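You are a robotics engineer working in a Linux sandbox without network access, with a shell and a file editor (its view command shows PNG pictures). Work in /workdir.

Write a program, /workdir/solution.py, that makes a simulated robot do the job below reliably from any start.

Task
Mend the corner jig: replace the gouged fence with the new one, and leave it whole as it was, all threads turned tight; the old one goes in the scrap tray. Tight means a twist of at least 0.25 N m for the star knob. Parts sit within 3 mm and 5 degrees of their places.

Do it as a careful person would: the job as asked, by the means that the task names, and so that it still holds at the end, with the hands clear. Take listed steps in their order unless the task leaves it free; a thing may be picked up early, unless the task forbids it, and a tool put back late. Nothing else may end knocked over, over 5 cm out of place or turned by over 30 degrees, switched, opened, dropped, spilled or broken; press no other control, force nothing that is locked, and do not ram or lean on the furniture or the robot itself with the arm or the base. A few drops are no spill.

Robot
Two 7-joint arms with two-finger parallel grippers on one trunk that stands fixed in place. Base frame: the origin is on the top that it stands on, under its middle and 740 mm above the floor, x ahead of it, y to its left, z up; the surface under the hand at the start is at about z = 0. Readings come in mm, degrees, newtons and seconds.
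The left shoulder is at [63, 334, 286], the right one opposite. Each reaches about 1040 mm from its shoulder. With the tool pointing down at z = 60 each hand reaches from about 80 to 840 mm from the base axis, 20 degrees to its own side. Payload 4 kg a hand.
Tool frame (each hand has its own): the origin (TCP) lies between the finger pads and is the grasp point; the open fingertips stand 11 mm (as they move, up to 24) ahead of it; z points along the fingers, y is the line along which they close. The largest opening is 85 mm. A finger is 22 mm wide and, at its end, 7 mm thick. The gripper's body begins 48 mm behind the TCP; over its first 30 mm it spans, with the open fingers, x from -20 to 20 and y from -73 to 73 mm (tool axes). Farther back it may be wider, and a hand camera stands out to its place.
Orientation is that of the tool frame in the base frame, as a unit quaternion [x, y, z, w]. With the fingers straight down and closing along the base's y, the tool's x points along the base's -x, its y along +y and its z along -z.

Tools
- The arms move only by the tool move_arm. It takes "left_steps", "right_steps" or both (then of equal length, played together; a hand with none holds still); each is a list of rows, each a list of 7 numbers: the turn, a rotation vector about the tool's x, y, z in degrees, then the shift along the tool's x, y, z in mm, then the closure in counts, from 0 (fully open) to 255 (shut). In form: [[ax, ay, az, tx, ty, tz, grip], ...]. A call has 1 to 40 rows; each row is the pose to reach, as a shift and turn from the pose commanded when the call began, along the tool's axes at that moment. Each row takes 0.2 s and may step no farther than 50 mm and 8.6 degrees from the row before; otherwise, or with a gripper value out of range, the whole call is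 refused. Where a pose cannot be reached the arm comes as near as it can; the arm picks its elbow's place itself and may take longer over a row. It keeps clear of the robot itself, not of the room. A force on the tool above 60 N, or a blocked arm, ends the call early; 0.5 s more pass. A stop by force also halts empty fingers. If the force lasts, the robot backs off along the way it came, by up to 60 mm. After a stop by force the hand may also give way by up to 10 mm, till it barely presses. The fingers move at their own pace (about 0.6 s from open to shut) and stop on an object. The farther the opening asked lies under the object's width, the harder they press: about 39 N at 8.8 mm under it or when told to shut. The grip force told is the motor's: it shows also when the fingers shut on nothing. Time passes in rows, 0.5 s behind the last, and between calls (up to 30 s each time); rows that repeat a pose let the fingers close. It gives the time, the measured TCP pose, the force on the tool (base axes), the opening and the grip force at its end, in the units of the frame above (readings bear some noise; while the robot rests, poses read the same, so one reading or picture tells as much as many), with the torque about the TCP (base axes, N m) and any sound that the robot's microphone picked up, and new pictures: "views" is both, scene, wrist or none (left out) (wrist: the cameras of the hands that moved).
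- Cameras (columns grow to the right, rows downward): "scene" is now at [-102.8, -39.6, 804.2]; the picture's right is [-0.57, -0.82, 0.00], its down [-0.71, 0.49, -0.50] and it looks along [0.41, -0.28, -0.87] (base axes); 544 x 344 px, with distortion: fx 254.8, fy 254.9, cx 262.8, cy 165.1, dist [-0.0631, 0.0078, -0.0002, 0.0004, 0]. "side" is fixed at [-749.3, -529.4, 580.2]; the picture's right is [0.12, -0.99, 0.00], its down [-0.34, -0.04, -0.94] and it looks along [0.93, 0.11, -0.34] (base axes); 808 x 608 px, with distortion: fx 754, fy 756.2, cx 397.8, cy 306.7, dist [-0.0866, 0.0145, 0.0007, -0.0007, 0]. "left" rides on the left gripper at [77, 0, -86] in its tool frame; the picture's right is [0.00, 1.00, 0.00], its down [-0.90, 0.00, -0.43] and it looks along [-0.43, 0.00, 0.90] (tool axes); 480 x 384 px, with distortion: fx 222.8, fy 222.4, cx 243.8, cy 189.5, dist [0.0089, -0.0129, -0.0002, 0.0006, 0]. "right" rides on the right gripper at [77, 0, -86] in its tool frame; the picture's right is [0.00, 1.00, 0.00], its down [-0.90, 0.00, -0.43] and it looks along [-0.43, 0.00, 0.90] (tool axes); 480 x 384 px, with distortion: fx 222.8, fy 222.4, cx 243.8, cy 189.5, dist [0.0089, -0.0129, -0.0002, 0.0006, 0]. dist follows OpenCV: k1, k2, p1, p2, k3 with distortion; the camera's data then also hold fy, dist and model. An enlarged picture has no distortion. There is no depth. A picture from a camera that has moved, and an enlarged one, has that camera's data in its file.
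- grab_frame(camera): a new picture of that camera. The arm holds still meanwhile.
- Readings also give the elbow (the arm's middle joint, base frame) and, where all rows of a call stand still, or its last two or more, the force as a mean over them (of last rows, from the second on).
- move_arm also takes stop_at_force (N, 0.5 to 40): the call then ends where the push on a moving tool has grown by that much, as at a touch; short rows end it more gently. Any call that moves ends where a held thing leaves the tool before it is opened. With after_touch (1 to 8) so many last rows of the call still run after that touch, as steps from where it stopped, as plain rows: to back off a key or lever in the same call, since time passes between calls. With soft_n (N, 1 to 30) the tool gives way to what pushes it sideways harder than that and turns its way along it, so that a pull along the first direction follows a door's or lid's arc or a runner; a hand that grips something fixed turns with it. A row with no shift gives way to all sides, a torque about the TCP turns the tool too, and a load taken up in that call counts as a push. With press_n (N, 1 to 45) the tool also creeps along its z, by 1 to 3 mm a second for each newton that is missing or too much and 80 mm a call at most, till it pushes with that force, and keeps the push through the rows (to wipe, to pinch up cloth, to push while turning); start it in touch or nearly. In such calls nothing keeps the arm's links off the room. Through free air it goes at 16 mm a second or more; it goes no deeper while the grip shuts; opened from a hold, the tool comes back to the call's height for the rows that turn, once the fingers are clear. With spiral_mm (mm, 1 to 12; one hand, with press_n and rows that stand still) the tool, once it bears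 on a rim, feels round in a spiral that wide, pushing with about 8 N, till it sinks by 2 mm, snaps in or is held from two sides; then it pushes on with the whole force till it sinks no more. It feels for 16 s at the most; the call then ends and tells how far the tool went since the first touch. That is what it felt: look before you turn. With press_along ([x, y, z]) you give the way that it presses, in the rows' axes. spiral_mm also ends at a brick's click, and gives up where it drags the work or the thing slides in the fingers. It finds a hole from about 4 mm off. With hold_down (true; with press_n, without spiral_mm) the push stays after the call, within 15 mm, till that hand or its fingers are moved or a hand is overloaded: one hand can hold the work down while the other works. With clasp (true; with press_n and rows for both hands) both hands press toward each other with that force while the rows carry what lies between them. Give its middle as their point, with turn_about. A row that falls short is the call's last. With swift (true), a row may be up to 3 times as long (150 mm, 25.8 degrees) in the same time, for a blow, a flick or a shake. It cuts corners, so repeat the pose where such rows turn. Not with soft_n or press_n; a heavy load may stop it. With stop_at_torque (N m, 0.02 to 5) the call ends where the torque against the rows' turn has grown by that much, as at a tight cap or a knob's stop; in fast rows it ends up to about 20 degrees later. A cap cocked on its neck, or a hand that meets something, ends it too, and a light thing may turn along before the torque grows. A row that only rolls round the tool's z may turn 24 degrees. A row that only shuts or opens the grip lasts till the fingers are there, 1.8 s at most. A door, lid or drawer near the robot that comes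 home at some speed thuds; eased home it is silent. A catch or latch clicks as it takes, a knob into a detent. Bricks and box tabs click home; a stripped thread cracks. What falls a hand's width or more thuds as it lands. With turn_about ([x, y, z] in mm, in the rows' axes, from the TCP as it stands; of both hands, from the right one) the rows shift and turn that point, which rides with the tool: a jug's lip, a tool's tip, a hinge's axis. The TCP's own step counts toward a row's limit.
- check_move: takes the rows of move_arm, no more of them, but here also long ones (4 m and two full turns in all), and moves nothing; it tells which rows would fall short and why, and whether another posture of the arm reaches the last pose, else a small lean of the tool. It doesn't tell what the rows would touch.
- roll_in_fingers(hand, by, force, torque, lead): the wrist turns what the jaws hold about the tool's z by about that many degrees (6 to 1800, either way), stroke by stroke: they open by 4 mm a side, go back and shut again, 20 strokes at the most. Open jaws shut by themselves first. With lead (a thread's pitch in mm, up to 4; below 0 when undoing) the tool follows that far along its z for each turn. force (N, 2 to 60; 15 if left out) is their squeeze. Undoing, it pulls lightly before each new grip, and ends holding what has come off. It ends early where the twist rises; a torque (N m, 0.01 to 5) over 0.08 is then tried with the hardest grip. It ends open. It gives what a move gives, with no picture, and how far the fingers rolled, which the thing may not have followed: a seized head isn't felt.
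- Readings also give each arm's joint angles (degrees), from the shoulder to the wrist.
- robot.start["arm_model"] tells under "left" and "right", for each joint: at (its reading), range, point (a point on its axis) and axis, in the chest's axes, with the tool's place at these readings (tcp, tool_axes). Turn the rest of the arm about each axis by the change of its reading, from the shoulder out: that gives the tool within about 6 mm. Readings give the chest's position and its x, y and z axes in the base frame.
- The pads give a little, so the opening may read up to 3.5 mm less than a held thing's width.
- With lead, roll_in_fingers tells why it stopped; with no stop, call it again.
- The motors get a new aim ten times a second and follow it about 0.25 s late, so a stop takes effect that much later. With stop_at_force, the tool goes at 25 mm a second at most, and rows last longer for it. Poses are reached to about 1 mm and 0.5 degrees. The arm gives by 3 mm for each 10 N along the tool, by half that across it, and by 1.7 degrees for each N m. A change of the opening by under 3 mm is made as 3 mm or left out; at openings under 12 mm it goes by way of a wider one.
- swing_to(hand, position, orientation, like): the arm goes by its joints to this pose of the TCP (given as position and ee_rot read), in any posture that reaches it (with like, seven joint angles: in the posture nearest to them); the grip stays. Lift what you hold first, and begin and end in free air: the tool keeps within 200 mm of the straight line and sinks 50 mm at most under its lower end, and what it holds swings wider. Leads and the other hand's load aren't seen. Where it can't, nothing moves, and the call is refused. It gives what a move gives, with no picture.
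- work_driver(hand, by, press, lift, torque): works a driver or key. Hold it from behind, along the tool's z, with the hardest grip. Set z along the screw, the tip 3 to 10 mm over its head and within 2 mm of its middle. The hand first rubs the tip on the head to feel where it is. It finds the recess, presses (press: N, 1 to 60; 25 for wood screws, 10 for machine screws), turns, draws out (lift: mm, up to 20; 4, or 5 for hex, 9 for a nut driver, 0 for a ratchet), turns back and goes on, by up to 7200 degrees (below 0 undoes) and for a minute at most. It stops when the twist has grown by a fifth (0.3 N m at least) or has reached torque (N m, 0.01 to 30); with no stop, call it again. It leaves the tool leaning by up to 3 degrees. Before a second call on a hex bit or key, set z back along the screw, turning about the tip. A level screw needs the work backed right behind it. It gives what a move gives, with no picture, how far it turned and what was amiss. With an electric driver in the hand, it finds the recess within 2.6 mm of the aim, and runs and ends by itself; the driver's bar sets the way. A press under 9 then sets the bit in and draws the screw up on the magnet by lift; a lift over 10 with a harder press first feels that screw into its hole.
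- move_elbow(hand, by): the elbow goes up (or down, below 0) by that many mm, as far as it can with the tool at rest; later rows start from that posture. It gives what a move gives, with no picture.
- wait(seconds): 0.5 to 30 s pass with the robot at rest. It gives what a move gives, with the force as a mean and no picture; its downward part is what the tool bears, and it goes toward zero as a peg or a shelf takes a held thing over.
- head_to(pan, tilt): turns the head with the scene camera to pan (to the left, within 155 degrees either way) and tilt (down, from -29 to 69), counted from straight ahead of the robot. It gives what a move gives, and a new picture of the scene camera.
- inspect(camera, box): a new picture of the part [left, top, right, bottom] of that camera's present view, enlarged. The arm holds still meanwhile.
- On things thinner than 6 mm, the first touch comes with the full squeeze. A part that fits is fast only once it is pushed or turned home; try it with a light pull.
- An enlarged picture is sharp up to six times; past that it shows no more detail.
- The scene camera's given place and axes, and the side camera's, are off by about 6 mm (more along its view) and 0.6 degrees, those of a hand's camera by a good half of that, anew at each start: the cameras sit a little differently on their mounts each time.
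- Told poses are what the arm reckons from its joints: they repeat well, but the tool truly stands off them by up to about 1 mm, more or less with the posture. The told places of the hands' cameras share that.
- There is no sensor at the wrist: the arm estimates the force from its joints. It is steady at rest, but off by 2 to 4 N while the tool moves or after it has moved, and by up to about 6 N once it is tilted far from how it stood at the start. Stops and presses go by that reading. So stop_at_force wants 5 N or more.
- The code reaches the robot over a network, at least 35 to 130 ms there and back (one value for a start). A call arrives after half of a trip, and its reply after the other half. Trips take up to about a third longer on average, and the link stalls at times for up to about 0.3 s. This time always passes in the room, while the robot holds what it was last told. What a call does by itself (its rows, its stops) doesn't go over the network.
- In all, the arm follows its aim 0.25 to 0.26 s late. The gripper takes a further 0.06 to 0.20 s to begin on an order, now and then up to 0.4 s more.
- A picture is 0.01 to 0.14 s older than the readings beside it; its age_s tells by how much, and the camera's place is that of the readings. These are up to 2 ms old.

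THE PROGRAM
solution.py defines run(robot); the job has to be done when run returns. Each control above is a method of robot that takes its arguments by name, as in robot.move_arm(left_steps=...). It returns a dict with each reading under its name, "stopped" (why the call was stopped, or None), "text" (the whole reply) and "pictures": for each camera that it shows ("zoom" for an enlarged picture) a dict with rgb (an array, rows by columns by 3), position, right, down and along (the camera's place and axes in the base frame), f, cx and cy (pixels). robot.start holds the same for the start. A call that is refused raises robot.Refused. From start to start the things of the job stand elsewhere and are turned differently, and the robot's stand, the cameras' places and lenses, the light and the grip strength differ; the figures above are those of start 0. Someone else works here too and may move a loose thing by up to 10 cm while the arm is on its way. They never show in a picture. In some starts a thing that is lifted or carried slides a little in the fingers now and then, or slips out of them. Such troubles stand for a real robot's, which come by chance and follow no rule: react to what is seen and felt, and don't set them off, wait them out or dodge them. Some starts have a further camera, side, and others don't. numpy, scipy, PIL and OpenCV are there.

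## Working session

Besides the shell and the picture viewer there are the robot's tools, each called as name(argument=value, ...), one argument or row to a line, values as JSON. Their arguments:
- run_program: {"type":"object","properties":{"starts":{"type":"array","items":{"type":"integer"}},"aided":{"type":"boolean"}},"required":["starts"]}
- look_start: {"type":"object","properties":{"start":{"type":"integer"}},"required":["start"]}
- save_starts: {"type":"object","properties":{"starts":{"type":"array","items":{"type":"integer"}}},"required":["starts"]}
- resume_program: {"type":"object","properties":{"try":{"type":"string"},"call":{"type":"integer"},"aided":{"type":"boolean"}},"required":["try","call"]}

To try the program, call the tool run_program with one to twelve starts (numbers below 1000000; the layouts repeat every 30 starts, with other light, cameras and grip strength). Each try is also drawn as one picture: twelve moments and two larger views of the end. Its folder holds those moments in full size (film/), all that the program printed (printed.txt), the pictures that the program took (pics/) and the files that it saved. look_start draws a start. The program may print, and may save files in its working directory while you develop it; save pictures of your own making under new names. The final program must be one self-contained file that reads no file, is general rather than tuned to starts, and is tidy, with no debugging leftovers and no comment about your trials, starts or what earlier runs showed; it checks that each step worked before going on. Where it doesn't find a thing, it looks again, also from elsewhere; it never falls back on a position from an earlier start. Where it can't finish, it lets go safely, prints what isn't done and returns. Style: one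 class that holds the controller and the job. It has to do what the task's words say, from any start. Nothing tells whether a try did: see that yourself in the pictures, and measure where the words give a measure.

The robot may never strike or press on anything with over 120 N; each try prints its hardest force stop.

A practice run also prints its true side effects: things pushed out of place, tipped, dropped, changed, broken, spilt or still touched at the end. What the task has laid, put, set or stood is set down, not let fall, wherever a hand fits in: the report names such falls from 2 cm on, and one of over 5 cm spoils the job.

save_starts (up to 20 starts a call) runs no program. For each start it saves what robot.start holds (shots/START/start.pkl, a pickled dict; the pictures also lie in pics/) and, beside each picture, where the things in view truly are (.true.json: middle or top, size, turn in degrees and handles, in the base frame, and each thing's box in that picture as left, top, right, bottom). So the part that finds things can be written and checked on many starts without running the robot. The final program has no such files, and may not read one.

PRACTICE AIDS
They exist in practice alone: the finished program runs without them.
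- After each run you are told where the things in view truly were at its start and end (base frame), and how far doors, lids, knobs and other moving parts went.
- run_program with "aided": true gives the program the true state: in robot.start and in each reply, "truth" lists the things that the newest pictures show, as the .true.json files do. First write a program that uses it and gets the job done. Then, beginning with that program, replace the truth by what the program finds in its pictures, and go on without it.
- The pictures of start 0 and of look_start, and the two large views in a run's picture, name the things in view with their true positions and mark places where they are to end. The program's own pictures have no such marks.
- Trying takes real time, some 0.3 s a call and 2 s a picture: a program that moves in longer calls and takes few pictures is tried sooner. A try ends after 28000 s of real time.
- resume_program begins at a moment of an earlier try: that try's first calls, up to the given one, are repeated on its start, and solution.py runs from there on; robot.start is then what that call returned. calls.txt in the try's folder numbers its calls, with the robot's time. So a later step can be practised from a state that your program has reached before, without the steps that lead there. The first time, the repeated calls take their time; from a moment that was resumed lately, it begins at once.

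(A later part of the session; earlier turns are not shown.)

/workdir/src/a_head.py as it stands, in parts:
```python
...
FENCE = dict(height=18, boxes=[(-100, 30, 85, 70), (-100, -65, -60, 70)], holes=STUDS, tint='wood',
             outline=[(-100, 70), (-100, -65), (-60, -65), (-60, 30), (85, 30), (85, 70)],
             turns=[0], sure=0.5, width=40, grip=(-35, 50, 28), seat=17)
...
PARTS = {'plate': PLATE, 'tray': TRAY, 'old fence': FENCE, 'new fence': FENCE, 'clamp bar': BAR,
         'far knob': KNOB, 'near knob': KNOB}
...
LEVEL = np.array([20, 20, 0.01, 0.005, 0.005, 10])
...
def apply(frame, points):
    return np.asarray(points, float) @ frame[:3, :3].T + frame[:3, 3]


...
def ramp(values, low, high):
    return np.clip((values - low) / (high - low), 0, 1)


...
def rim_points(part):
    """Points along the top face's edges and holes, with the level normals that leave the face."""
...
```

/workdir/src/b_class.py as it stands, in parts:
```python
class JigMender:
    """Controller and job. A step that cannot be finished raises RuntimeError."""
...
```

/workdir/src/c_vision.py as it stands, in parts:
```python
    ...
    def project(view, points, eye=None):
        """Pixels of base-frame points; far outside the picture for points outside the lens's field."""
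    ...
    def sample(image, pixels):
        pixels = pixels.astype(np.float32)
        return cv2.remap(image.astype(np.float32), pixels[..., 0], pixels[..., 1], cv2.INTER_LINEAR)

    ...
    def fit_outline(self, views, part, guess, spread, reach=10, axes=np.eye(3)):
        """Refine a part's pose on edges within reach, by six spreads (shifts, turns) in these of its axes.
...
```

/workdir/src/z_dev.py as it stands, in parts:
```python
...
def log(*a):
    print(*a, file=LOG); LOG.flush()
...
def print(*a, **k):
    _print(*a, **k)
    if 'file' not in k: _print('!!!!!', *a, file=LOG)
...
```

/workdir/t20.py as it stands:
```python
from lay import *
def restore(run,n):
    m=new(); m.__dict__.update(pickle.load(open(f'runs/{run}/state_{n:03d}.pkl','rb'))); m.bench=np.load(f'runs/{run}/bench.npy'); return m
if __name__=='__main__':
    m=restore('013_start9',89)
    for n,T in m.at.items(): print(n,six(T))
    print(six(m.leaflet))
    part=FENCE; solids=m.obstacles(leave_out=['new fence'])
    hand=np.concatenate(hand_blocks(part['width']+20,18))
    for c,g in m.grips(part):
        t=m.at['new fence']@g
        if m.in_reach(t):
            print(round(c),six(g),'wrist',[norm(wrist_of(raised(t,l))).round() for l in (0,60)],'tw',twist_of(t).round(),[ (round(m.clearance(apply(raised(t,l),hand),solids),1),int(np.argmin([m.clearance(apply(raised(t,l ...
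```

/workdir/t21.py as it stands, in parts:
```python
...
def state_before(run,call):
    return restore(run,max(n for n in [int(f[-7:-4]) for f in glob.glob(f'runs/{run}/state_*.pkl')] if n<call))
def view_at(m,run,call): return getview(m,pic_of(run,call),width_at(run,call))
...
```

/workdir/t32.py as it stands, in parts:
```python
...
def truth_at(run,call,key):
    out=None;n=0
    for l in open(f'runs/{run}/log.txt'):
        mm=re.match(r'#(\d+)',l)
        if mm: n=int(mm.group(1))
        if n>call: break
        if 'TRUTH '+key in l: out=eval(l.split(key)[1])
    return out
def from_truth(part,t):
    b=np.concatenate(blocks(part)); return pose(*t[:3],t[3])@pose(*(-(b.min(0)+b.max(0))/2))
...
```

```bash
cd /workdir && cat src/f_pick.py src/g_job.py src/z_dev.py build.sh
```

```text
    # ---------------------------------------------------------------- picking and placing

    @staticmethod
    def grips(part):
        """Tool poses in the part's axes, from the usual one to the most awkward."""
        u, v, z = part['grip']
        (_, inner_v, end_u, _), (outer_u, end_v, inner_u, _) = part['boxes']
        places = [(abs(a - u), a, v, 0) for a in np.arange(u, end_u - 20, 15)]
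        places += [(10 + inner_v - b, (outer_u + inner_u) / 2, b, 90) for b in np.arange(inner_v - 22, end_v + 15, -15)]
        grips = [(0, hand_pose(u, v, z, 180))]
        for cost, a, b, axis in places:
            for lean in (0, 12, -12, 24, -24, 30, -30, 36, -36, 45, -45):
                for heading in (axis, axis + 180):
                    tips = pose(a, b, z - 24 + 11 * abs(np.sin(np.radians(lean))))
                    grips.append((20 + cost + 1.5 * abs(lean), tips @ hand_pose(0, 0, 0, heading, lean) @ pose(z=-24)))
        return [grip for _, grip in sorted(grips, key=lambda grip: grip[0])]

    def can_grip(self, tool, part, solids, margin=3):
        hand = np.concatenate(hand_blocks(part['width'] + FINGER_ROOM, 18))
        return all(self.in_reach(raised(tool, lift), 236 if part is KNOB else 252)
                   and self.clearance(apply(raised(tool, lift), hand), solids) > margin + lift / 10
                   for lift in (0, 60))

    def knob_grips(self, frame, twist):
        """Tool poses on an upright knob's flats, in its axes; first those that roll the wrist about so far."""
        grips = [hand_pose(*KNOB['grip'], heading) for heading in range(0, 360, 60)]
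        return sorted(grips, key=lambda grip: abs(twist_of(frame @ grip) - twist))

    def choose_grip(self, name, twist):
        part, solids = PARTS[name], self.obstacles(leave_out=[name])
        grips = self.knob_grips(self.at[name], twist) if part is KNOB else self.grips(part)
        for margin in (3, 0, -3):
            for grip in grips:
                if self.can_grip(self.at[name] @ grip, part, solids, margin):
                    return grip
        raise RuntimeError(f'the fingers cannot get at the {name}')

    def reach_for(self, name, twist=0):
        """Look at a thing from close by and put the open fingers round it. Gives the grip."""
        part = PARTS[name]
        self.set_opening(FULL_OPEN)
        above = raised(self.at[name] @ self.choose_grip(name, twist), 60)
        if part is KNOB:
            view = self.look_at(self.at[name][:3, 3], above[2, 3], yaw_of(above))
        else:
            self.travel(above)
            view = self.capture()
        if len(self.stud_gaps(part, self.at[name])):
            self.track_plate(view)
        if not self.confirm(name, [view]):
            self.lose(name, 'was not where it had been')
        grip = self.choose_grip(name, twist)
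        goal, seen = self.at[name] @ grip, self.at[name]
        self.opening = part['width'] + FINGER_ROOM
        self.travel(raised(goal, 30))
        self.set_opening(self.opening)
        if not self.confirm(name, [self.capture()]) or norm(self.at[name][:2, 3] - seen[:2, 3]) > 4:
            self.lose(name, 'has been moved')
        self.at[name] = seen
        if self.straight(goal, stop_at_force=10):
            self.lose(name, 'could not be reached, the fingers met something')
        self.settle(goal, [(0, 0, 20)], 0.35 if part is KNOB else 0.6)
        return grip

    def close_on(self, name):
        self.set_opening(0)
        if not -4 < self.width() - PARTS[name]['width'] < 7:
            self.set_opening(PARTS[name]['width'] + FINGER_ROOM)
            self.lose(name, 'was missed by the fingers')

    def hold(self, name, grip):
        self.held = name
        self.grasp = self.in_hand = inv(grip)

    def pick(self, name):
        """Take a thing and lift it free. From the studs it is drawn off level, however it hung on them."""
        if self.held == name:
            return
        grip = self.reach_for(name)
        self.close_on(name)
        self.hold(name, grip)
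        part, start = PARTS[name], self.tool()
        underside = apply(self.at[name], np.concatenate(blocks(part)) * (1, 1, 0))[:, 2]
        lifts = [raised(start, max(CARRY_HEIGHT - underside.min(), 15))]
        gaps = self.stud_gaps(part, levelled(self.at[name], 0))
        if len(gaps):
            lifts = [pose(*gaps.mean(0)) @ levelled(self.at[name], z) @ grip
                     for z in (underside.max() + 3, max(underside.max() + 10, OVER_STUDS))]
        for lift in lifts:
            if self.straight(lift, stop_at_force=14):
                self.straight(start, stop_at_force=14)
                self.let_go()
                self.set_opening(part['width'] + FINGER_ROOM)
                self.lose(name, 'caught on something')

    def check_grip(self, view):
        """Measure how the held part sits in the fingers: it can slide and swivel between the pads."""
        tool, part = self.tool_in(view), PARTS[self.held]
        frame, share = self.fit_outline([view], part, tool @ self.grasp, BETWEEN_PADS, 15, self.grasp[:3, :3].T)
        self.note('grip', self.held, frame, share, [view])
        if share > 0.5:
            self.in_hand = inv(tool) @ frame
        return share > 0.5

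    def release(self, z):
        name = self.let_go()
        self.at[name] = levelled(self.at[name], z)
        self.set_opening(max(self.width(), PARTS[name]['width']) + 14)
        self.rise(max(35, 72 - self.tool()[2, 3]))

    def carry_to(self, place):
        """Bring what is held over a place, no higher than need be, and look at it there."""
        self.travel(raised(place @ inv(self.in_hand), CARRY_HEIGHT - place[2, 3]))
        view = self.capture()
        self.check_grip(view)
        return view

    def lower_onto(self, place):
        """Lower what is held until it bears on what is there, and let go."""
        goal = place @ inv(self.in_hand)
        self.straight(raised(goal, self.tool()[2, 3] - goal[2, 3]))
        touched = self.straight(raised(goal, -6), stop_at_force=7)
        if not touched or self.tool()[2, 3] > goal[2, 3] + 11:
            self.rise(CARRY_HEIGHT - (self.tool() @ self.in_hand)[2, 3])
            self.bench &= self.outside(PARTS[self.held]['boxes'], place, self.map_xy) > -6
            raise InterruptedError(f'the {self.held} did not come to rest where it should')
        self.release(place[2, 3])

    def set_down(self, place):
        self.carry_to(place)
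        self.lower_onto(place)

    def free_place(self, name):
        """The nearest bare place on the bench where the held part can lie and be taken by its usual grip."""
        part, solids = PARTS[name], self.obstacles()
        body = np.concatenate(blocks(part, 12))
        room = ndimage.distance_transform_edt(self.bench) * 3
        beside_fence = self.outside(FENCE['boxes'], self.at['new fence'], self.map_xy) < 45
        if name != 'new fence':
            room[beside_fence] = np.minimum(room[beside_fence], 4.5)
        start = self.tool() @ self.in_hand
        places = []
        for yaw in range(0, 360, 10):
            footprint = (self.stencil(part['boxes'], yaw) < 0).astype(np.uint8)
            margin = cv2.erode(room, footprint, borderValue=0)[::2, ::2]
            xy = self.map_xy[::2, ::2][margin > 4]
            costs = (norm(xy - start[:2, 3], axis=1) + abs(wrap(yaw - yaw_of(start))) * 0.6
                     + 12 * np.maximum(20 - margin[margin > 4], 0))
            places += [(cost, x, y, yaw) for cost, (x, y) in zip(costs, xy)]
        for _, x, y, yaw in sorted(places):
            place = pose(x, y, 0, yaw)
            tools = [place @ inv(self.in_hand), place @ hand_pose(*part['grip'], 180)]
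            if (all(self.in_reach(tool, 262) for tool in tools) and self.clearance(apply(place, body), solids) > 10
                    and all(self.can_grip(tool, part, solids, 6) for tool in tools)):
                return place
        raise RuntimeError(f'there is no room on the bench for the {name}')

    def parking_place(self):
        """A free spot on the plate for the held knob."""
        solids = self.obstacles(leave_out=['plate'])
        for u, v in KNOB_PARKING:
            place = self.at['plate'] @ pose(u, v, PLATE_TOP)
            for grip in self.knob_grips(place, twist_of(self.tool())):
                if self.clearance(place[None, :3, 3], solids) > 24 and self.can_grip(place @ grip, KNOB, solids):
                    return place @ grip @ self.in_hand
        raise RuntimeError(f'there is no room for the {self.held}')

    def put_aside(self, name):
        self.pick(name)
        self.set_down(self.parking_place() if PARTS[name] is KNOB else self.free_place(name))

    # ---------------------------------------------------------------- the steps of the job

    def comes_free(self, pull):
        """Try the gripped knob with a light pull; if it holds on its thread, ease off again."""
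        rest = self.tool()[2, 3]
        self.send([pose(z=-pull)] * 3)
        if self.tool()[2, 3] - rest > 1.9:
            return True
        self.send([pose(z=3)])
        return False

    def turn_back(self, twist, z):
        """Open, and roll the hand to the knob's flats that lie nearest this twist, at the knob's present height."""
        self.set_opening(KNOB['width'] + FINGER_ROOM)
        lift = z - self.tool()[2, 3]
        self.turn_hand(60 * round((twist - twist_of(self.tool())) / 60), lift if abs(lift) > 1.2 else 0)

    def unscrew(self, name):
        """Undo a knob stroke by stroke, and lift it off its stud."""
        grip = self.reach_for(name, twist=0)
        bottom = self.tool()[2, 3]
        for turned in range(STROKE, 2 * THREAD, STROKE):
            self.close_on(name)
            self.turn_hand(STROKE)
            if self.comes_free(3.3):
                self.hold(name, grip)
                self.wound[name] = 0
                if not self.rise(OVER_STUDS - STUD_TOP, stop_at_force=8):
                    return
                self.let_go()
                self.wound[name] = STROKE
            self.turn_back(0, bottom + min(turned, THREAD) / 360)
        raise RuntimeError(f'the {name} does not come off')

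    def remove_knob(self, name):
        if self.wound[name]:
            self.unscrew(name)
        self.put_aside(name)

    def in_tray(self, name):
        corners = apply(self.at[name], np.concatenate(blocks(PARTS[name])))
        return self.outside(TRAY['boxes'], self.at['tray'], corners[:, :2]).max() < 0 and corners[:, 2].max() < 30

    def scrap(self, name):
        """Lay a fence in the tray, and see that it lies there."""
        def place():
            places = [self.at['tray'] @ pose(yaw=turn) @ pose(7.5, -10, 4) for turn in (0, 180)]
            return min(places, key=lambda place: abs(twist_of(place @ inv(self.in_hand))))

        if self.held:
            self.find_again('tray')
        if self.held or not self.in_tray(name):
            self.pick(name)
            if not self.confirm('tray', [self.covered(self.carry_to(place()), self.load_blocks())]):
                raise InterruptedError('the tray was not where it had been')
            self.lower_onto(place())
        view = self.look_at(self.at['tray'][:3, 3], 160, yaw_of(self.tool()), aside=40)
        if not self.confirm('tray', [view]):
            self.lose('tray', 'was not where it had been')
        if not self.confirm(name, [view]) or not self.in_tray(name):
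            self.lose(name, 'does not lie in the tray')

    def press_down(self, force, lowest):
        """Let what is held sink, with no move sideways, until it is that low or sinks no more."""
        for _ in range(8):
            before = self.tool()[2, 3]
            down = self.tool()[:3, :3].T @ (0, 0, -1)
            self.send([np.eye(4)] * 15, press_n=force, press_along=down.round(4).tolist())
            if before - self.tool()[2, 3] < 0.8 or (self.tool() @ self.in_hand)[2, 3] < lowest:
                break
        return (self.tool() @ self.in_hand)[2, 3]

    def held_as_usual(self):
        slip = self.in_hand @ hand_pose(*PARTS[self.held]['grip'], 180)
        return norm(turn_of(slip)) < 8 and norm(slip[:3, 3]) < 10

    def line_up(self, name):
        """Bring the held part's holes just over the studs, judged in pictures that show it and the plate."""
        hover = STUD_TOP + 4 - PARTS[name]['seat']
        self.travel(levelled(self.seat(name), OVER_STUDS) @ inv(self.in_hand))
        for count in range(6):
            view = self.capture()
            if not self.check_grip(view) or not self.held_as_usual():
                self.put_aside(name)
                self.lose(name, 'had shifted in the fingers')
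            if not self.track_plate(view):
                self.put_aside(name)
                self.find_plate()
                raise InterruptedError('the plate was not where it had been')
            error = view['eye'] @ inv(view['told'] @ self.mount_fix)
            goal = inv(error) @ raised(self.seat(name), hover) @ inv(self.in_hand)
            holes = apply(self.in_hand, [(u, v, 0) for u, v in STUDS])
            miss = apply(view['told'] @ inv(self.camera_mount), holes) - apply(goal, holes)
            self.note('miss', name, miss, view)
            if norm(miss[:, :2], axis=1).max() < 0.6 + 0.1 * count and abs(miss[:, 2]).max() < 2.5:
                break
            self.straight(goal, stop_at_force=10)
            self.settle(goal, holes, 0.4)

    def mount(self, name):
        """Put the fence or the bar over the studs."""
        if self.held != name and self.lies_in_place(name):
            return
        self.pick(name)
        if not self.held_as_usual():
            self.put_aside(name)
            self.pick(name)
        self.line_up(name)
        above, seat = self.tool(), PARTS[name]['seat']
        if self.press_down(8, seat + 0.3) > seat + 8:
            if not self.straight(raised(above, OVER_STUDS - STUD_TOP), stop_at_force=14):
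                raise InterruptedError(f'the {name} did not go over the studs')
        self.release(seat)
        self.at[name] = self.seat(name)
        view = self.capture()
        self.track_plate(view)
        if not self.confirm(name, [view], LOOSE) or not self.lies_in_place(name):
            self.lose(name, 'does not lie in its place')
        self.at[name] = self.seat(name)

    def lies_in_place(self, name):
        corners = np.concatenate(blocks(PARTS[name]))
        return norm(apply(self.at[name], corners) - apply(self.seat(name), corners), axis=1).max() < 4

    def start_thread(self, name):
        """Set a knob on its stud, give it a first turn under a light push, and try it with a pull."""
        if not self.held:
            self.find_plate()
        self.pick(name)
        stud = levelled(self.seat(name), STUD_TOP + 8)
        solids = self.obstacles()
        tools = sorted((stud @ hand_pose(*KNOB['grip'], heading) for heading in range(0, 360, 10)),
                       key=lambda tool: abs(twist_of(tool) - 135))
        start = next((tool for tool in tools if self.can_grip(tool, KNOB, solids)), tools[0])
        self.travel(raised(start, OVER_STUDS - stud[2, 3]))
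        if self.straight(start, stop_at_force=7):
            start[2, 3] = self.tool()[2, 3] + 4
        self.settle(start, [(0, 0, 37)], 0.3)
        self.press_down(6, 0)
        self.turn_hand(-180, press_n=6)
        if self.comes_free(5.2):
            self.rise(OVER_STUDS - STUD_TOP)
            self.put_aside(name)
            raise InterruptedError(f'the {name} did not take to its thread')
        self.let_go()
        self.wound[name] = 180
        self.at[name] = self.seat(name)

    def knob_height(self, name):
        """The height at which to grip a knob, going by how far it is wound on; the pitch is 1 mm."""
        return KNOB['seat'] + KNOB['grip'][2] + (THREAD - self.wound[name]) / 360

    def turn_tight(self, name):
        """Take a fresh grip, free of twist, and turn on slowly. Tells whether the knob bore the full twist."""
        self.set_opening(KNOB['width'] + FINGER_ROOM)
        self.close_on(name)
        return 'torque' in (self.send([pose(yaw=by) for by in range(2, 31, 2)], stop_at_torque=TIGHT) or '')

    def tighten(self, name):
        """Run a knob down its thread stroke by stroke, then turn it tight."""
        if self.wound[name]:
            self.at[name][2, 3] = self.knob_height(name) - KNOB['grip'][2]
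            self.reach_for(name, twist=115)
        else:
            self.start_thread(name)
        tight = False
        while not tight and self.wound[name] < THREAD + 720:
            self.turn_back(115, self.knob_height(name))
            self.close_on(name)
            heading = yaw_of(self.tool())
            if self.turn_hand(-STROKE, stop_at_torque=0.4):
                tight = self.turn_tight(name)
            self.wound[name] += max(wrap(heading - yaw_of(self.tool())), 30)
        self.set_opening(KNOB['width'] + FINGER_ROOM)
        self.rise(30)
        self.note('turned', name, self.wound[name])
        if not tight or self.wound[name] < THREAD - 400:
            self.unscrew(name)
            raise InterruptedError(f'the {name} did not run down its thread and get tight')

    def inspect(self):
        """Look the finished jig over: the bar lies level on the fence, and both knobs are down on it."""
        self.set_opening(FULL_OPEN)
        plate = self.at['plate']
        views = [self.look_at(apply(plate, (u, 20, 0)), 190, yaw_of(plate) + heading, aside=70)
                 for u, heading in ((-30, 200), (0, 110))]
        for view in views:
            self.track_plate(view)
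        for name in ('clamp bar', 'far knob', 'near knob'):
            self.at[name] = self.seat(name)
            if not self.confirm(name, views, LOOSE) or norm(self.at[name][:3, 3] - self.seat(name)[:3, 3]) > 3.5:
                raise RuntimeError(f'the {name} is not seen in its place')

    def persist(self, step, *names):
        """Do a step; where something got in its way, take it up again from how things are now."""
        for _ in range(8):
            try:
                if self.lost:
                    self.find_again(self.lost)
                return step(*names)
            except InterruptedError as trouble:
                print(f'{trouble}; trying again')
        raise RuntimeError('too many tries went wrong')

    def withdraw(self):
        """Set down whatever is still held, and take the hand up and out of the way."""
        with suppress(InterruptedError, RuntimeError, self.robot.Refused):
            if self.held:
                self.put_aside(self.held)
        with suppress(InterruptedError, self.robot.Refused):
            if self.held:
                self.rise(-self.tool()[2, 3], stop_at_force=7)
        self.held = None
        self.set_opening(min(self.width() + 14, FULL_OPEN))
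        self.rise(max(0, 200 - self.tool()[2, 3]), stop_at_force=20)

    def plan(self):
        return [('clear the way', self.stow_left_arm),
                ('find the things', self.survey),
                ('measure the jig', self.calibrate),
                ('take off the far knob', self.remove_knob, 'far knob'),
                ('take off the near knob', self.remove_knob, 'near knob'),
                ('take off the clamp bar', self.put_aside, 'clamp bar'),
                ('scrap the gouged fence', self.scrap, 'old fence'),
                ('fit the new fence', self.mount, 'new fence'),
                ('put back the clamp bar', self.mount, 'clamp bar'),
                ('tighten the near knob', self.tighten, 'near knob'),
                ('tighten the far knob', self.tighten, 'far knob'),
                ('check the work', self.inspect)]

    def run(self):
        steps = self.plan()
        try:
            while steps:
                self.note('step', steps[0][0])
                self.persist(*steps[0][1:])
                steps.pop(0)
            print('The jig is mended and the gouged fence is in the scrap tray.')
        except (RuntimeError, self.robot.Refused) as trouble:
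            print(f'Stopped: {trouble}. Not done: {", ".join(step[0] for step in steps)}.')
        self.withdraw()


def run(robot):
    JigMender(robot).run()


# ================= development wrapper (not part of the final program)
import pickle, time, traceback
np.set_printoptions(suppress=True, linewidth=220, precision=2)
LOG = open('log.txt', 'w')
def log(*a):
    print(*a, file=LOG); LOG.flush()
def six(T): return np.r_[T[:3, 3], yaw_of(T), tilt_of(T)].round(2)
class Spy:
    def __init__(s, robot):
        s.r = robot; s.start = robot.start; s.Refused = robot.Refused; s.n = 0; s.truth = {}; s.m = None
    def __getattr__(s, name):
        f = getattr(s.r, name)
        def call(**kw):
            if s.m is not None:
                pickle.dump({k: v for k, v in s.m.__dict__.items() if k not in ('robot', 'state', 'map_xy', 'bench', 'plan')}, open(f'state_{s.n:03d}.pkl', 'wb')) if s.mark else None
                s.mark = False
            rep = f(**kw); s.n += 1
            rows = kw.get('right_steps'); opts = {k: v for k, v in kw.items() if not k.endswith('steps') and k not in ('hand', 'camera', 'press_along')}
            if 'right_position' in rep:
                T = pose(*rep['right_position']); T[:3, :3] = Rotation.from_quat(rep['right_ee_rot']).as_matrix()
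                log(f'#{s.n} t{rep["time"]:.0f}', name[:4], f'{len(rows)}x' if rows else '', np.round(rows[-1], 1) if rows else '', opts or '', '->', np.round(T[:3, 3], 1), f'h{yaw_of(T):.1f} l{180 - tilt_of(T):.1f}', 'F', rep['right_wrist_force'], 'w', rep['right_gripper_width'],
                    'J', np.int32(np.round(rep['right_joint angles']))[[0, 1, 2, 3, 6]], (rep['stopped'] or '')[:70], *[f'{k}={rep[k]}' for k in rep if not k.startswith(('right_', 'left_', 'chest', 'head', 'right joints', 'left joints')) and k not in ('time', 'stopped', 'text', 'pictures', 'truth')])
            else:
                log(f'#{s.n}', name)
            seen = {}
            for t in rep.get('truth') or []:
                if 'centre' in t: seen.setdefault(t['name'], []).append((*t['centre'], t['yaw'], t['tilt']))
            for k, v in seen.items():
                if s.truth.get(k) != v: log('      TRUTH', k, v); s.truth[k] = v
            return rep
        return call
    mark = False
def note(self, kind, name, *a):
    if kind == 'step':
        log('=====', name); self.robot.mark = True
        if self.bench is not None: np.save('bench.npy', self.bench)
    elif kind in ('confirm', 'spot', 'grip'):
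        frame, share, views = a
        c = apply(frame, np.concatenate(blocks(PARTS[name]))); c = apply(frame, (np.concatenate(blocks(PARTS[name])).min(0) + np.concatenate(blocks(PARTS[name])).max(0)) / 2)
        log('  ', kind, name, 'centre', c.round(2), six(frame)[3:], f'share {share:.2f}', six(inv(self.tool()) @ frame @ hand_pose(*PARTS[name]['grip'], 180)) if kind == 'grip' else '')
        view = views[-1]; im = cv2.resize(np.uint8(view['rgb'][..., ::-1]), None, fx=2, fy=2, interpolation=cv2.INTER_CUBIC)
        for u, v in self.project(view, apply(frame, rim_points(PARTS[name])[0])):
            if abs(u) < 2000: cv2.circle(im, (int(2 * u + 1), int(2 * v + 1)), 1, (0, 255, 0), -1)
        cv2.imwrite(f'fit_{self.robot.n:03d}_{kind}.jpg', im)
    elif kind == 'miss': log('   miss', a[0].ravel().round(2), 'plate', six(self.at['plate']), 'creep', ((a[1]['told'] @ inv(self.camera_mount))[:3, 3] - self.tool()[:3, 3]).round(2))
    elif kind == 'knob': pass
    else: log('  ', kind, name, *a)
JigMender.note = note
_print = print
def print(*a, **k):
    _print(*a, **k)
    if 'file' not in k: _print('!!!!!', *a, file=LOG)
def run(robot):
    spy = Spy(robot); m = JigMender(spy); spy.m = m
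    m.run()
    log('mount', m.mount_fix[:3, 3], turn_of(m.mount_fix))
def resume(robot, run, n, step):
    m = restored(robot, run, n); plan = m.plan(); m.plan = lambda: plan[step:]
    m.opening = 0 if m.held else m.width(); m.run()
def restored(robot, run, n):
    m = JigMender.__new__(JigMender); spy = Spy(robot); spy.m = m; m.robot = spy; m.state = robot.start
    m.__dict__.update(pickle.load(open(f'/workdir/runs/{run}/state_{n:03d}.pkl', 'rb')))
    m.bench = np.load(f'/workdir/runs/{run}/bench.npy')
    m.map_xy = np.stack(np.meshgrid(np.arange(-60, 900, 3.0), np.arange(-880, 200, 3.0)), -1)
    return m
#!/bin/bash
cd /workdir
if [ "$1" = final ]; then cat src/[a-y]_*.py | grep -v 'self\.note(' > solution.py; else cat src/[a-z]_*.py > solution.py; fi
python3 -m py_compile solution.py && wc -l solution.py
```

```bash
cd /workdir && for d in runs/018_*; do awk -v d=$d '/^=====/{step=$0} /^#/{n=$1} /confirm clamp bar/{ match($0,/share [0-9.]+/); s=substr($0,RSTART+6,RLENGTH-6); if (s<0.72) print d, n, step, s}' $d/log.txt; done; cat summ.py | head -60
```

```text
runs/018_start0 #10 ===== find the things 0.59
runs/018_start0 #545 ===== check the work 0.60
runs/018_start1 #10 ===== find the things 0.56
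runs/018_start1 #616 ===== check the work 0.58
runs/018_start14 #10 ===== find the things 0.52
runs/018_start14 #522 ===== check the work 0.58
runs/018_start15 #10 ===== find the things 0.57
runs/018_start15 #511 ===== check the work 0.60
runs/018_start16 #10 ===== find the things 0.46
runs/018_start16 #549 ===== check the work 0.59
runs/018_start17 #10 ===== find the things 0.56
runs/018_start17 #510 ===== check the work 0.60
runs/018_start3 #10 ===== find the things 0.57
runs/018_start3 #524 ===== check the work 0.58
runs/018_start4 #10 ===== find the things 0.60
runs/018_start4 #533 ===== check the work 0.61
runs/018_start6 #10 ===== find the things 0.54
runs/018_start6 #540 ===== check the work 0.59
runs/018_start7 #10 ===== find the things 0.60
runs/018_start7 #507 ===== check the work 0.60
runs/018_start8 #10 ===== find the things 0.61
runs/018_start8 #501 ===== check the work 0.61
runs/018_start9 #10 ===== find the things 0.60
import sys,glob,re
import numpy as np
for d in sorted(glob.glob(f'runs/{sys.argv[1]}_start*'),key=lambda d:int(d.split('start')[1])):
    L=open(d+'/log.txt').read().split('\n'); n=0; out=[]
    for l in L:
        m=re.match(r'#(\d+)',l)
        if m: n=int(m.group(1))
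        if l.startswith('!!!!!'): out.append(f'[{n}] '+l[6:150].replace('; trying again',''))
    print(d[5:], '|', ' | '.join(out))
```

```bash
cd /workdir && cat t21.py; cat t30.py; cat t32.py; cat t38.py; cat off.py
```

```text
from t20 import *
import re
def pic_of(run,call):
    calls=[int(l.split()[0]) for l in open(f'runs/{run}/calls.txt') if 'grab' in l]
    fs=[f for f in sorted(glob.glob(f'runs/{run}/pics/*_right.png')) if not f.endswith('000_right.png')]
    return fs[len(fs)-len(calls)+calls.index(call)]
def width_at(run,call):
    w=85
    for l in open(f'runs/{run}/log.txt'):
        mm=re.match(r'#(\d+) .* w ([\d.]+) ',l)
        if mm and int(mm.group(1))<=call: w=float(mm.group(2))
    return w
def state_before(run,call):
    return restore(run,max(n for n in [int(f[-7:-4]) for f in glob.glob(f'runs/{run}/state_*.pkl')] if n<call))
def view_at(m,run,call): return getview(m,pic_of(run,call),width_at(run,call))
if __name__=='__main__':
    ims=[]
    for run,call in [('013_start0',161),('013_start0',163),('013_start10',143),('013_start11',154)]:
        m=state_before(run,call); v=view_at(m,run,call)
        h,p=m.grid_marks(v,m.at['plate']); print(len(h), m.fit_grid([v],m.at['plate']) is not None)
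        im=draw(m,v,[(GRID,m.at['plate'])],2,p); im[cv2.resize(v['clear'],None,fx=2,fy=2)<0.5]//=2
        ims.append(im)
    montage(ims,2,0.8,'v/m.png')
from t21 import *
def crop(m,v,P,marks=None,pts=None,half=45,scale=5):
    c=m.project(v,np.array([P]))[0]; x,y=int(c[0])-half,int(c[1])-half
    im=cv2.copyMakeBorder(np.uint8(v['rgb'][...,::-1]),100,100,100,100,0)[y+100:y+100+2*half,x+100:x+100+2*half]
    im=np.uint8(255*(im/255.)**0.7)
    im=cv2.resize(im,None,fx=scale,fy=scale,interpolation=cv2.INTER_CUBIC)
    for arr,col in((pts,(0,255,0)),(marks,(0,0,255))):
        if arr is not None:
            for u,w in arr:
                if abs(u)<3000: cv2.circle(im,(int((u-x+.5)*scale),int((w-y+.5)*scale)),1,col,-1)
    return im
if __name__=='__main__':
    ims=[]
    for run,call,name in [('017_start1',138,'near knob'),('017_start7',135,'near knob'),('017_start13',133,'near knob'),('017_start8',131,'near knob'),('017_start8',134,'near knob'),('017_start13',459,'far knob'),('017_start13',468,'far knob'),('017_start13',479,'far knob')]:
        m=state_before(run,call); v=view_at(m,run,call); m.held=None
        if call<400:
            m.track_plate(v); T=m.seat(name)
        else: T=m.tool()@inv(hand_pose(0,0,37,0))
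        pts,px,ac,sh=m.edge_marks(v,KNOB,T,2.5); print(len(pts),sh)
        ims.append(crop(m,v,apply(T,(0,0,22)),px,m.project(v,apply(T,rim_points(KNOB)[0]))))
    montage(ims,4,1,'v/m.png')
from t30 import *
def truth_at(run,call,key):
    out=None;n=0
    for l in open(f'runs/{run}/log.txt'):
        mm=re.match(r'#(\d+)',l)
        if mm: n=int(mm.group(1))
        if n>call: break
        if 'TRUTH '+key in l: out=eval(l.split(key)[1])
    return out
def from_truth(part,t):
    b=np.concatenate(blocks(part)); return pose(*t[:3],t[3])@pose(*(-(b.min(0)+b.max(0))/2))
if __name__=='__main__':
  for run,call in [('017_start0',272),('017_start0',270),('017_start4',270),('017_start6',269),('017_start8',332),('017_start9',284),('017_start7',313),('017_start13',578)]:
    m=state_before(run,call); v=view_at(m,run,call); m.held=None
    F=from_truth(FENCE,truth_at(run,call,'gouged fence')[0]); Tr=from_truth(TRAY,truth_at(run,call+8,'scrap tray')[0])
    def vals(P):
        px=m.project(v,P); ok=m.sample(v['clear'],px[None])[0]>.99
        c=m.sample(v['chroma'],px[None])[0][ok]-m.bench_tone; return np.percentile(c[:,0],[10,50,90]).round(2),np.percentile(c[:,1],[10,50,90]).round(2)
    P=np.r_[lattice((-95,35,18),(80,65,18),5),lattice((-95,-60,18),(-65,60,18),5)]
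    print(run,'wood',*vals(apply(F,P)),'floor',*vals(apply(F,lattice((0,-60,0),(80,0,0),5))),'rim',*vals(apply(Tr,rim_points(TRAY)[0]*(.975,.97,1))), end=' ')
    for half in [(122.5,100),(121.5,99),(121,98.5)]:
        a,b=half; TR=dict(TRAY,outline=[(-a,-b),(a,-b),(a,b),(-a,b)])
        f,s=m.fit_outline([v],TR,Tr,LOOSE); print(f'z{f[2,3]:.1f} s{s:.2f}',end=' ')
    print()
from t32 import *
ims=[]
for run,call in [('018_start9',271),('018_start0',270)]:
    call=[int(f[-15:-12]) for f in sorted(glob.glob(f'runs/{run}/fit_*_confirm.jpg')) if abs(int(f[-15:-12])-call)<3][-1]
    m=state_before(run,call); v=view_at(m,run,call); m.held=None
    F=from_truth(FENCE,truth_at(run,call,'gouged fence')[0])
    pts,px,ac,sh=m.edge_marks(v,FENCE,F,2.5)
    ims+= [draw(m,v,[],2,px), cv2.resize(np.uint8(255*np.dstack([m.tint(v,'wood')]*3)),None,fx=2,fy=2)]
montage(ims,2,0.7,'v/m.png')
"""offline harness"""
import glob, json, pickle, time, sys
src=''.join(open(f).read() for f in sorted(glob.glob('/workdir/src/[a-y]_*.py')))
exec(compile(src,'core','exec'))
from geo import load
from mont import montage
np.set_printoptions(suppress=True,linewidth=200,precision=2)
MOUNT=np.eye(4); MOUNT[:3,3]=(77,0,-86); a=np.arcsin(0.4305); MOUNT[:3,:3]=np.c_[(0,1,0),(-np.cos(a),0,-np.sin(a)),(-np.sin(a),0,np.cos(a))]
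class Fake:
    start=dict(right_position=[400,-400,300],right_ee_rot=[0,1,0,0],right_gripper_width=85.3,pictures=dict(right=dict(position=(np.array([[-1,0,0,400],[0,1,0,-400],[0,0,-1,300],[0,0,0,1.]])@MOUNT)[:3,3],**dict(zip(('right','down','along'),(np.diag([-1,1,-1.])@MOUNT[:3,:3]).T)))))
    def grab_frame(s,camera): return dict(pictures=dict(right=s.pic))
JigMender.note=lambda *a:None
def new(): return JigMender(Fake())
def getview(m,f,w=85.3):
    p=load(f); m.robot.pic=p
    E=np.eye(4); E[:3,3]=p['position']; E[:3,:3]=np.c_[p['right'],p['down'],p['along']]
    T=E@inv(MOUNT); m.state=dict(right_position=T[:3,3],right_ee_rot=Rotation.from_matrix(T[:3,:3]).as_quat(),right_gripper_width=w)
    return m.capture()
def six(T): return np.r_[T[:3,3],yaw_of(T),tilt_of(T)].round(2)
def draw(m,view,items,scale=2,marks=None):
    im=cv2.resize(np.uint8(view['rgb'][...,::-1]),None,fx=scale,fy=scale,interpolation=cv2.INTER_CUBIC)
    for part,T in items:
        P=apply(T,rim_points(part)[0] if isinstance(part,dict) else part)
        for u,v in m.project(view,P):
            if abs(u)<2000: cv2.circle(im,(int((u+.5)*scale),int((v+.5)*scale)),1 if not isinstance(part,dict) else 0,(0,255,0),-1)
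    if marks is not None:
        for u,v in marks: cv2.circle(im,(int((u+.5)*scale),int((v+.5)*scale)),1,(255,0,0),-1)
    return im
```

```bash
cd /workdir && for d in runs/018_*; do awk -v d=$d '/^=====/{step=$0} /^#/{n=$1} /(confirm|grip) (old|new) fence/{ match($0,/share [0-9.]+/); s=substr($0,RSTART+6,RLENGTH-6); if (s<0.76) print d, n, $1,$2,$3, step, s}' $d/log.txt; done; ls runs/018_start9/fit_2[67]* runs/018_start0/fit_2[67]*; sed -i "s/,('018_start0',270)/,('018_start9',275)/" t38.py; rm -f v/m.png; python3 t38.py; ls -la v/m.png
```

```text
runs/018_start1 #10 confirm new fence ===== find the things 0.63
runs/018_start14 #10 confirm new fence ===== find the things 0.62
runs/018_start15 #274 confirm old fence ===== scrap the gouged fence 0.59
runs/018_start16 #10 confirm new fence ===== find the things 0.74
runs/018_start16 #275 confirm new fence ===== fit the new fence 0.01
runs/018_start3 #10 confirm new fence ===== find the things 0.63
runs/018_start6 #275 confirm old fence ===== scrap the gouged fence 0.75
runs/018_start8 #10 confirm new fence ===== find the things 0.71
runs/018_start8 #290 confirm old fence ===== scrap the gouged fence 0.75
runs/018_start9 #265 grip old fence ===== scrap the gouged fence 0.70
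runs/018_start9 #271 confirm old fence ===== scrap the gouged fence 0.47
runs/018_start9 #277 confirm old fence ===== scrap the gouged fence 0.69
runs/018_start9 #279 confirm old fence ===== scrap the gouged fence 0.68
runs/018_start0/fit_261_confirm.jpg
runs/018_start0/fit_267_confirm.jpg
runs/018_start0/fit_267_grip.jpg
runs/018_start0/fit_273_confirm.jpg
runs/018_start0/fit_277_confirm.jpg
runs/018_start9/fit_265_confirm.jpg
runs/018_start9/fit_265_grip.jpg
runs/018_start9/fit_271_confirm.jpg
runs/018_start9/fit_277_confirm.jpg
runs/018_start9/fit_277_spot.jpg
runs/018_start9/fit_279_confirm.jpg
-rw-r--r-- 1 agent agent 1118664 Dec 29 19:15 v/m.png
```

View /workdir/v/m.png

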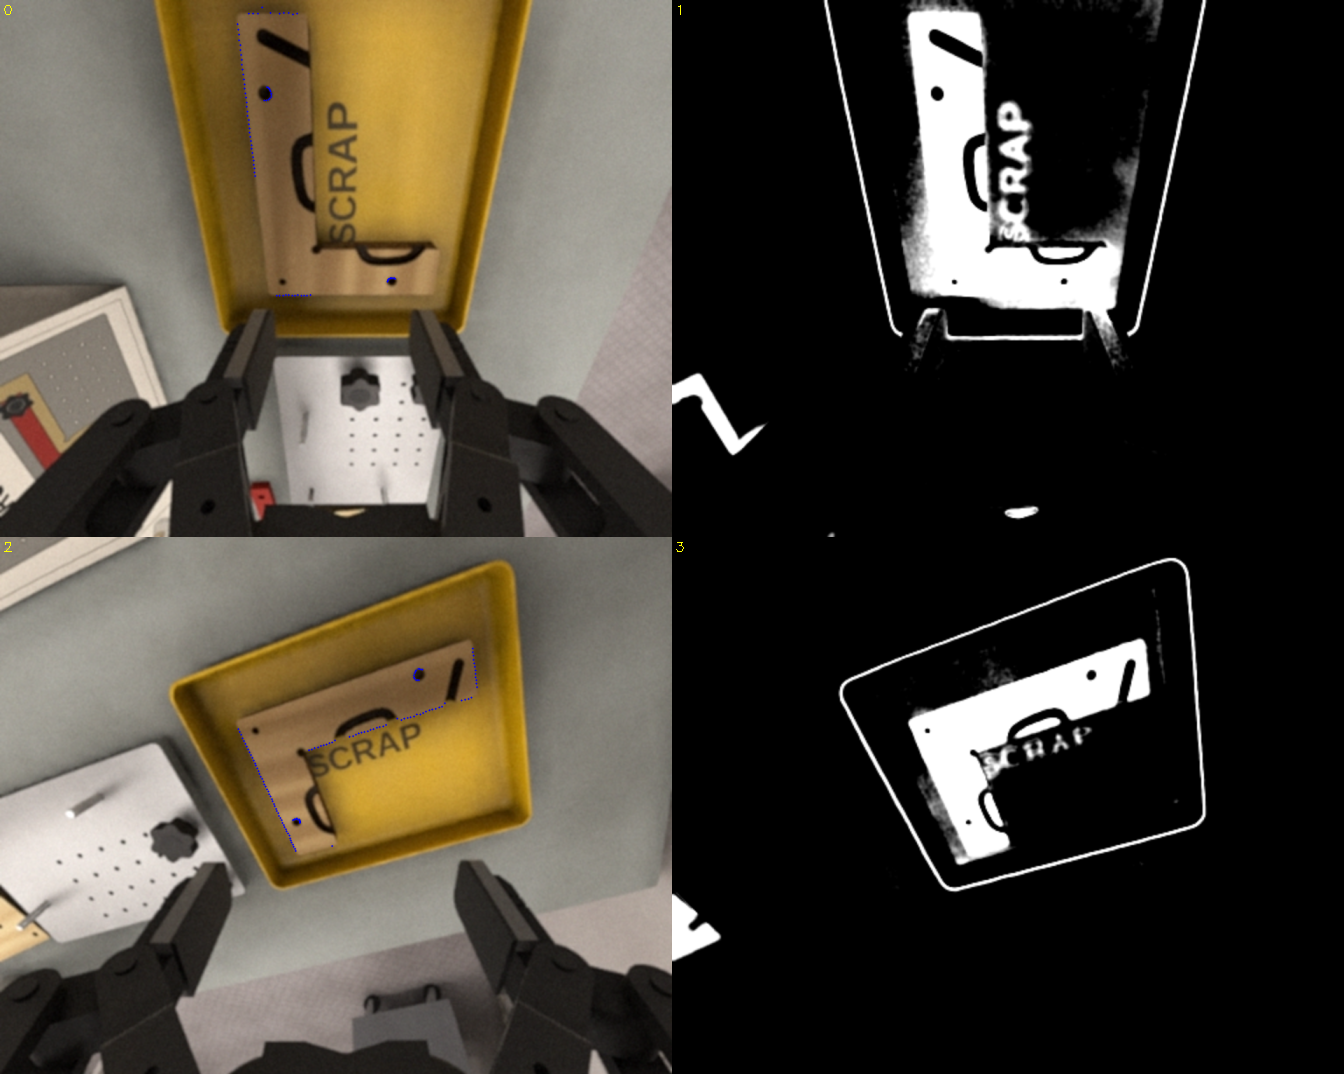

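```bash
cd /workdir && cat > t39.py <<'EOF'
from t32 import *
for d in sorted(glob.glob('runs/018_*')):
    run=d[5:]; n=0; step=''; call=None
    for l in open(d+'/log.txt'):
        mm=re.match(r'#(\d+)',l)
        if mm: n=int(mm.group(1))
        if l.startswith('====='): step=l
        if 'scrap' in step and 'confirm old fence' in l and prev.strip().startswith('confirm tray'): call=n; break
        if 'TRUTH' not in l: prev=l
    m=state_before(run,call); v=view_at(m,run,call); m.held=None
    F=from_truth(FENCE,truth_at(run,call,'gouged fence')[0])
    def vals(P):
        px=m.project(v,P); ok=m.sample(v['clear'],px[None])[0]>.99
        c=m.sample(v['chroma'],px[None])[0][ok]-m.bench_tone; return np.percentile(c[:,0],[5,50,95]).round(2),np.percentile(c[:,1],[5,50,95]).round(2)
    pts,nrm=rim_points(FENCE); pts=pts[:-48]; nrm=nrm[:-48]
    f,s=m.fit_outline([v],FENCE,F,LEVEL)
    print(run,call,'wood',*vals(apply(F,pts-3*nrm)),'floor',*vals(apply(F,pts+5*nrm-(0,0,18))), round(s,2))
EOF
python3 t39.py
```

```text
018_start0 273 wood [0.22 0.25 0.3 ] [0.3  0.37 0.43] floor [0.22 0.24 0.27] [0.33 0.47 0.99] 0.77
018_start1 293 wood [0.22 0.25 0.29] [0.32 0.36 0.44] floor [0.22 0.25 0.27] [0.33 0.4  0.92] 0.79
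018_start14 273 wood [0.22 0.25 0.33] [0.3  0.36 0.44] floor [0.23 0.25 0.27] [0.34 0.49 0.96] 0.83
018_start15 274 wood [0.22 0.24 0.33] [0.27 0.34 0.4 ] floor [0.22 0.24 0.26] [0.32 0.54 0.82] 0.59
018_start16 272 wood [0.22 0.24 0.29] [0.29 0.35 0.44] floor [0.23 0.25 0.28] [0.33 0.61 1.  ] 0.83
018_start17 273 wood [0.22 0.24 0.31] [0.31 0.37 0.44] floor [0.23 0.25 0.28] [0.34 0.69 1.1 ] 0.94
018_start3 287 wood [0.21 0.24 0.28] [0.31 0.37 0.42] floor [0.21 0.24 0.26] [0.35 0.48 0.94] 0.79
018_start4 276 wood [0.22 0.25 0.29] [0.31 0.36 0.42] floor [0.23 0.25 0.28] [0.33 0.48 0.99] 0.8
018_start6 275 wood [0.21 0.24 0.28] [0.29 0.35 0.41] floor [0.21 0.25 0.27] [0.33 0.62 0.89] 0.76
018_start7 274 wood [0.21 0.24 0.33] [0.31 0.37 0.44] floor [0.21 0.25 0.27] [0.36 0.61 0.99] 0.81
018_start8 290 wood [0.23 0.25 0.29] [0.32 0.37 0.45] floor [0.23 0.25 0.27] [0.34 0.42 1.01] 0.75
018_start9 271 wood [0.22 0.24 0.27] [0.31 0.34 0.4 ] floor [0.22 0.24 0.26] [0.32 0.44 0.82] 0.48
```

```bash
cd /workdir && cat > t40.py <<'EOF'
from t32 import *
import sys
def cases(pattern,names):
  for d in sorted(glob.glob(f'runs/{pattern}')):
    run=d[5:]; n=0; step=''
    for l in open(d+'/log.txt'):
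        mm=re.match(r'#(\d+)',l)
        if mm: n=int(mm.group(1))
        if l.startswith('====='): step=l[6:-1]
        mm=re.match(r'\s+(confirm|grip) (.*?) centre \[(.*?)\] \[(.*?)\] share ([\d.]+)',l)
        if mm and mm.group(2) in names and 'find the' not in step:
            c=[float(x) for x in mm.group(3).split()]; y=[float(x) for x in mm.group(4).split()]
            if y[1]<1.5 and float(mm.group(5))>0.3: yield run,n,step,mm.group(1),mm.group(2),from_truth(PARTS[mm.group(2)],c+[y[0]]),float(mm.group(5))
if __name__=='__main__':
    old=JigMender.tint
    def mk(a,b):
        def tint(self,view,name):
            if name!='wood': return old(self,view,name)
            red, yellow = np.moveaxis(view['chroma'] - self.bench_tone, -1, 0)
            light = view['light'] - np.percentile(view['light'][view['clear'] > 0], 65)
            return ramp(yellow, 0.09, 0.18) * ramp(yellow, a, b) * ramp(red, 0.75, 0.55) * ramp(light, -1.3, -0.9)
        return tint
    res={}
    for run,n,step,kind,name,F,s in cases('018_*',['old fence','new fence']):
        m=state_before(run,n); v=view_at(m,run,n); out=[]
        for a,b in [(0.75,0.55),(0.66,0.48),(0.6,0.44),(0.55,0.42)]:
            JigMender.tint=mk(a,b); out.append(m.fit_outline([v],FENCE,F,LEVEL,6)[1])
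        if min(out)<0.85: print(run,n,step,kind,name,s,np.round(out,2))
EOF
python3 t40.py
```

```text
018_start0 267 scrap the gouged fence grip old fence 0.82 [0.82 0.82 0.79 0.81]
018_start0 273 scrap the gouged fence confirm old fence 0.77 [0.77 0.96 0.99 1.  ]
018_start0 305 fit the new fence grip new fence 0.89 [0.81 0.81 0.81 0.81]
018_start0 307 fit the new fence grip new fence 0.92 [0.72 0.72 0.72 0.72]
018_start0 311 fit the new fence grip new fence 0.81 [0.73 0.73 0.73 0.73]
018_start0 315 fit the new fence grip new fence 0.83 [0.81 0.81 0.81 0.81]
018_start1 287 scrap the gouged fence grip old fence 0.76 [0.76 0.78 0.82 0.75]
018_start1 293 scrap the gouged fence confirm old fence 0.79 [0.79 0.88 0.95 0.99]
018_start1 324 fit the new fence grip new fence 0.84 [0.75 0.75 0.75 0.75]
018_start1 331 fit the new fence grip new fence 0.83 [0.72 0.72 0.72 0.72]
018_start1 335 fit the new fence grip new fence 0.93 [0.74 0.74 0.74 0.74]
018_start1 337 fit the new fence grip new fence 0.86 [0.8 0.8 0.8 0.8]
018_start1 341 fit the new fence grip new fence 0.96 [0.78 0.78 0.78 0.78]
018_start1 350 fit the new fence grip new fence 0.79 [0.73 0.73 0.73 0.73]
018_start14 273 scrap the gouged fence confirm old fence 0.83 [0.83 0.98 1.   1.  ]
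018_start15 274 scrap the gouged fence confirm old fence 0.59 [0.59 0.85 0.9  0.98]
018_start16 272 scrap the gouged fence confirm old fence 0.83 [0.83 1.   1.   1.  ]
018_start17 267 scrap the gouged fence grip old fence 0.84 [0.84 0.84 0.84 0.84]
018_start3 281 scrap the gouged fence grip old fence 0.86 [0.83 0.85 0.86 0.86]
018_start3 287 scrap the gouged fence confirm old fence 0.79 [0.79 1.   1.   1.  ]
018_start4 276 scrap the gouged fence confirm old fence 0.8 [0.8  0.96 0.98 0.99]
018_start6 269 scrap the gouged fence grip old fence 0.79 [0.78 0.82 0.82 0.83]
018_start6 275 scrap the gouged fence confirm old fence 0.75 [0.76 0.99 1.   1.  ]
018_start7 274 scrap the gouged fence confirm old fence 0.81 [0.81 1.   1.   1.  ]
018_start8 284 scrap the gouged fence grip old fence 0.84 [0.85 0.88 0.88 0.88]
018_start8 290 scrap the gouged fence confirm old fence 0.75 [0.75 0.96 1.   1.  ]
018_start9 265 scrap the gouged fence grip old fence 0.7 [0.7  0.75 0.81 0.82]
018_start9 271 scrap the gouged fence confirm old fence 0.47 [0.48 0.7  0.93 0.99]
018_start9 277 scrap the gouged fence confirm old fence 0.69 [0.84 0.92 0.92 0.92]
018_start9 279 scrap the gouged fence confirm old fence 0.68 [0.69 0.93 0.95 0.95]
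```

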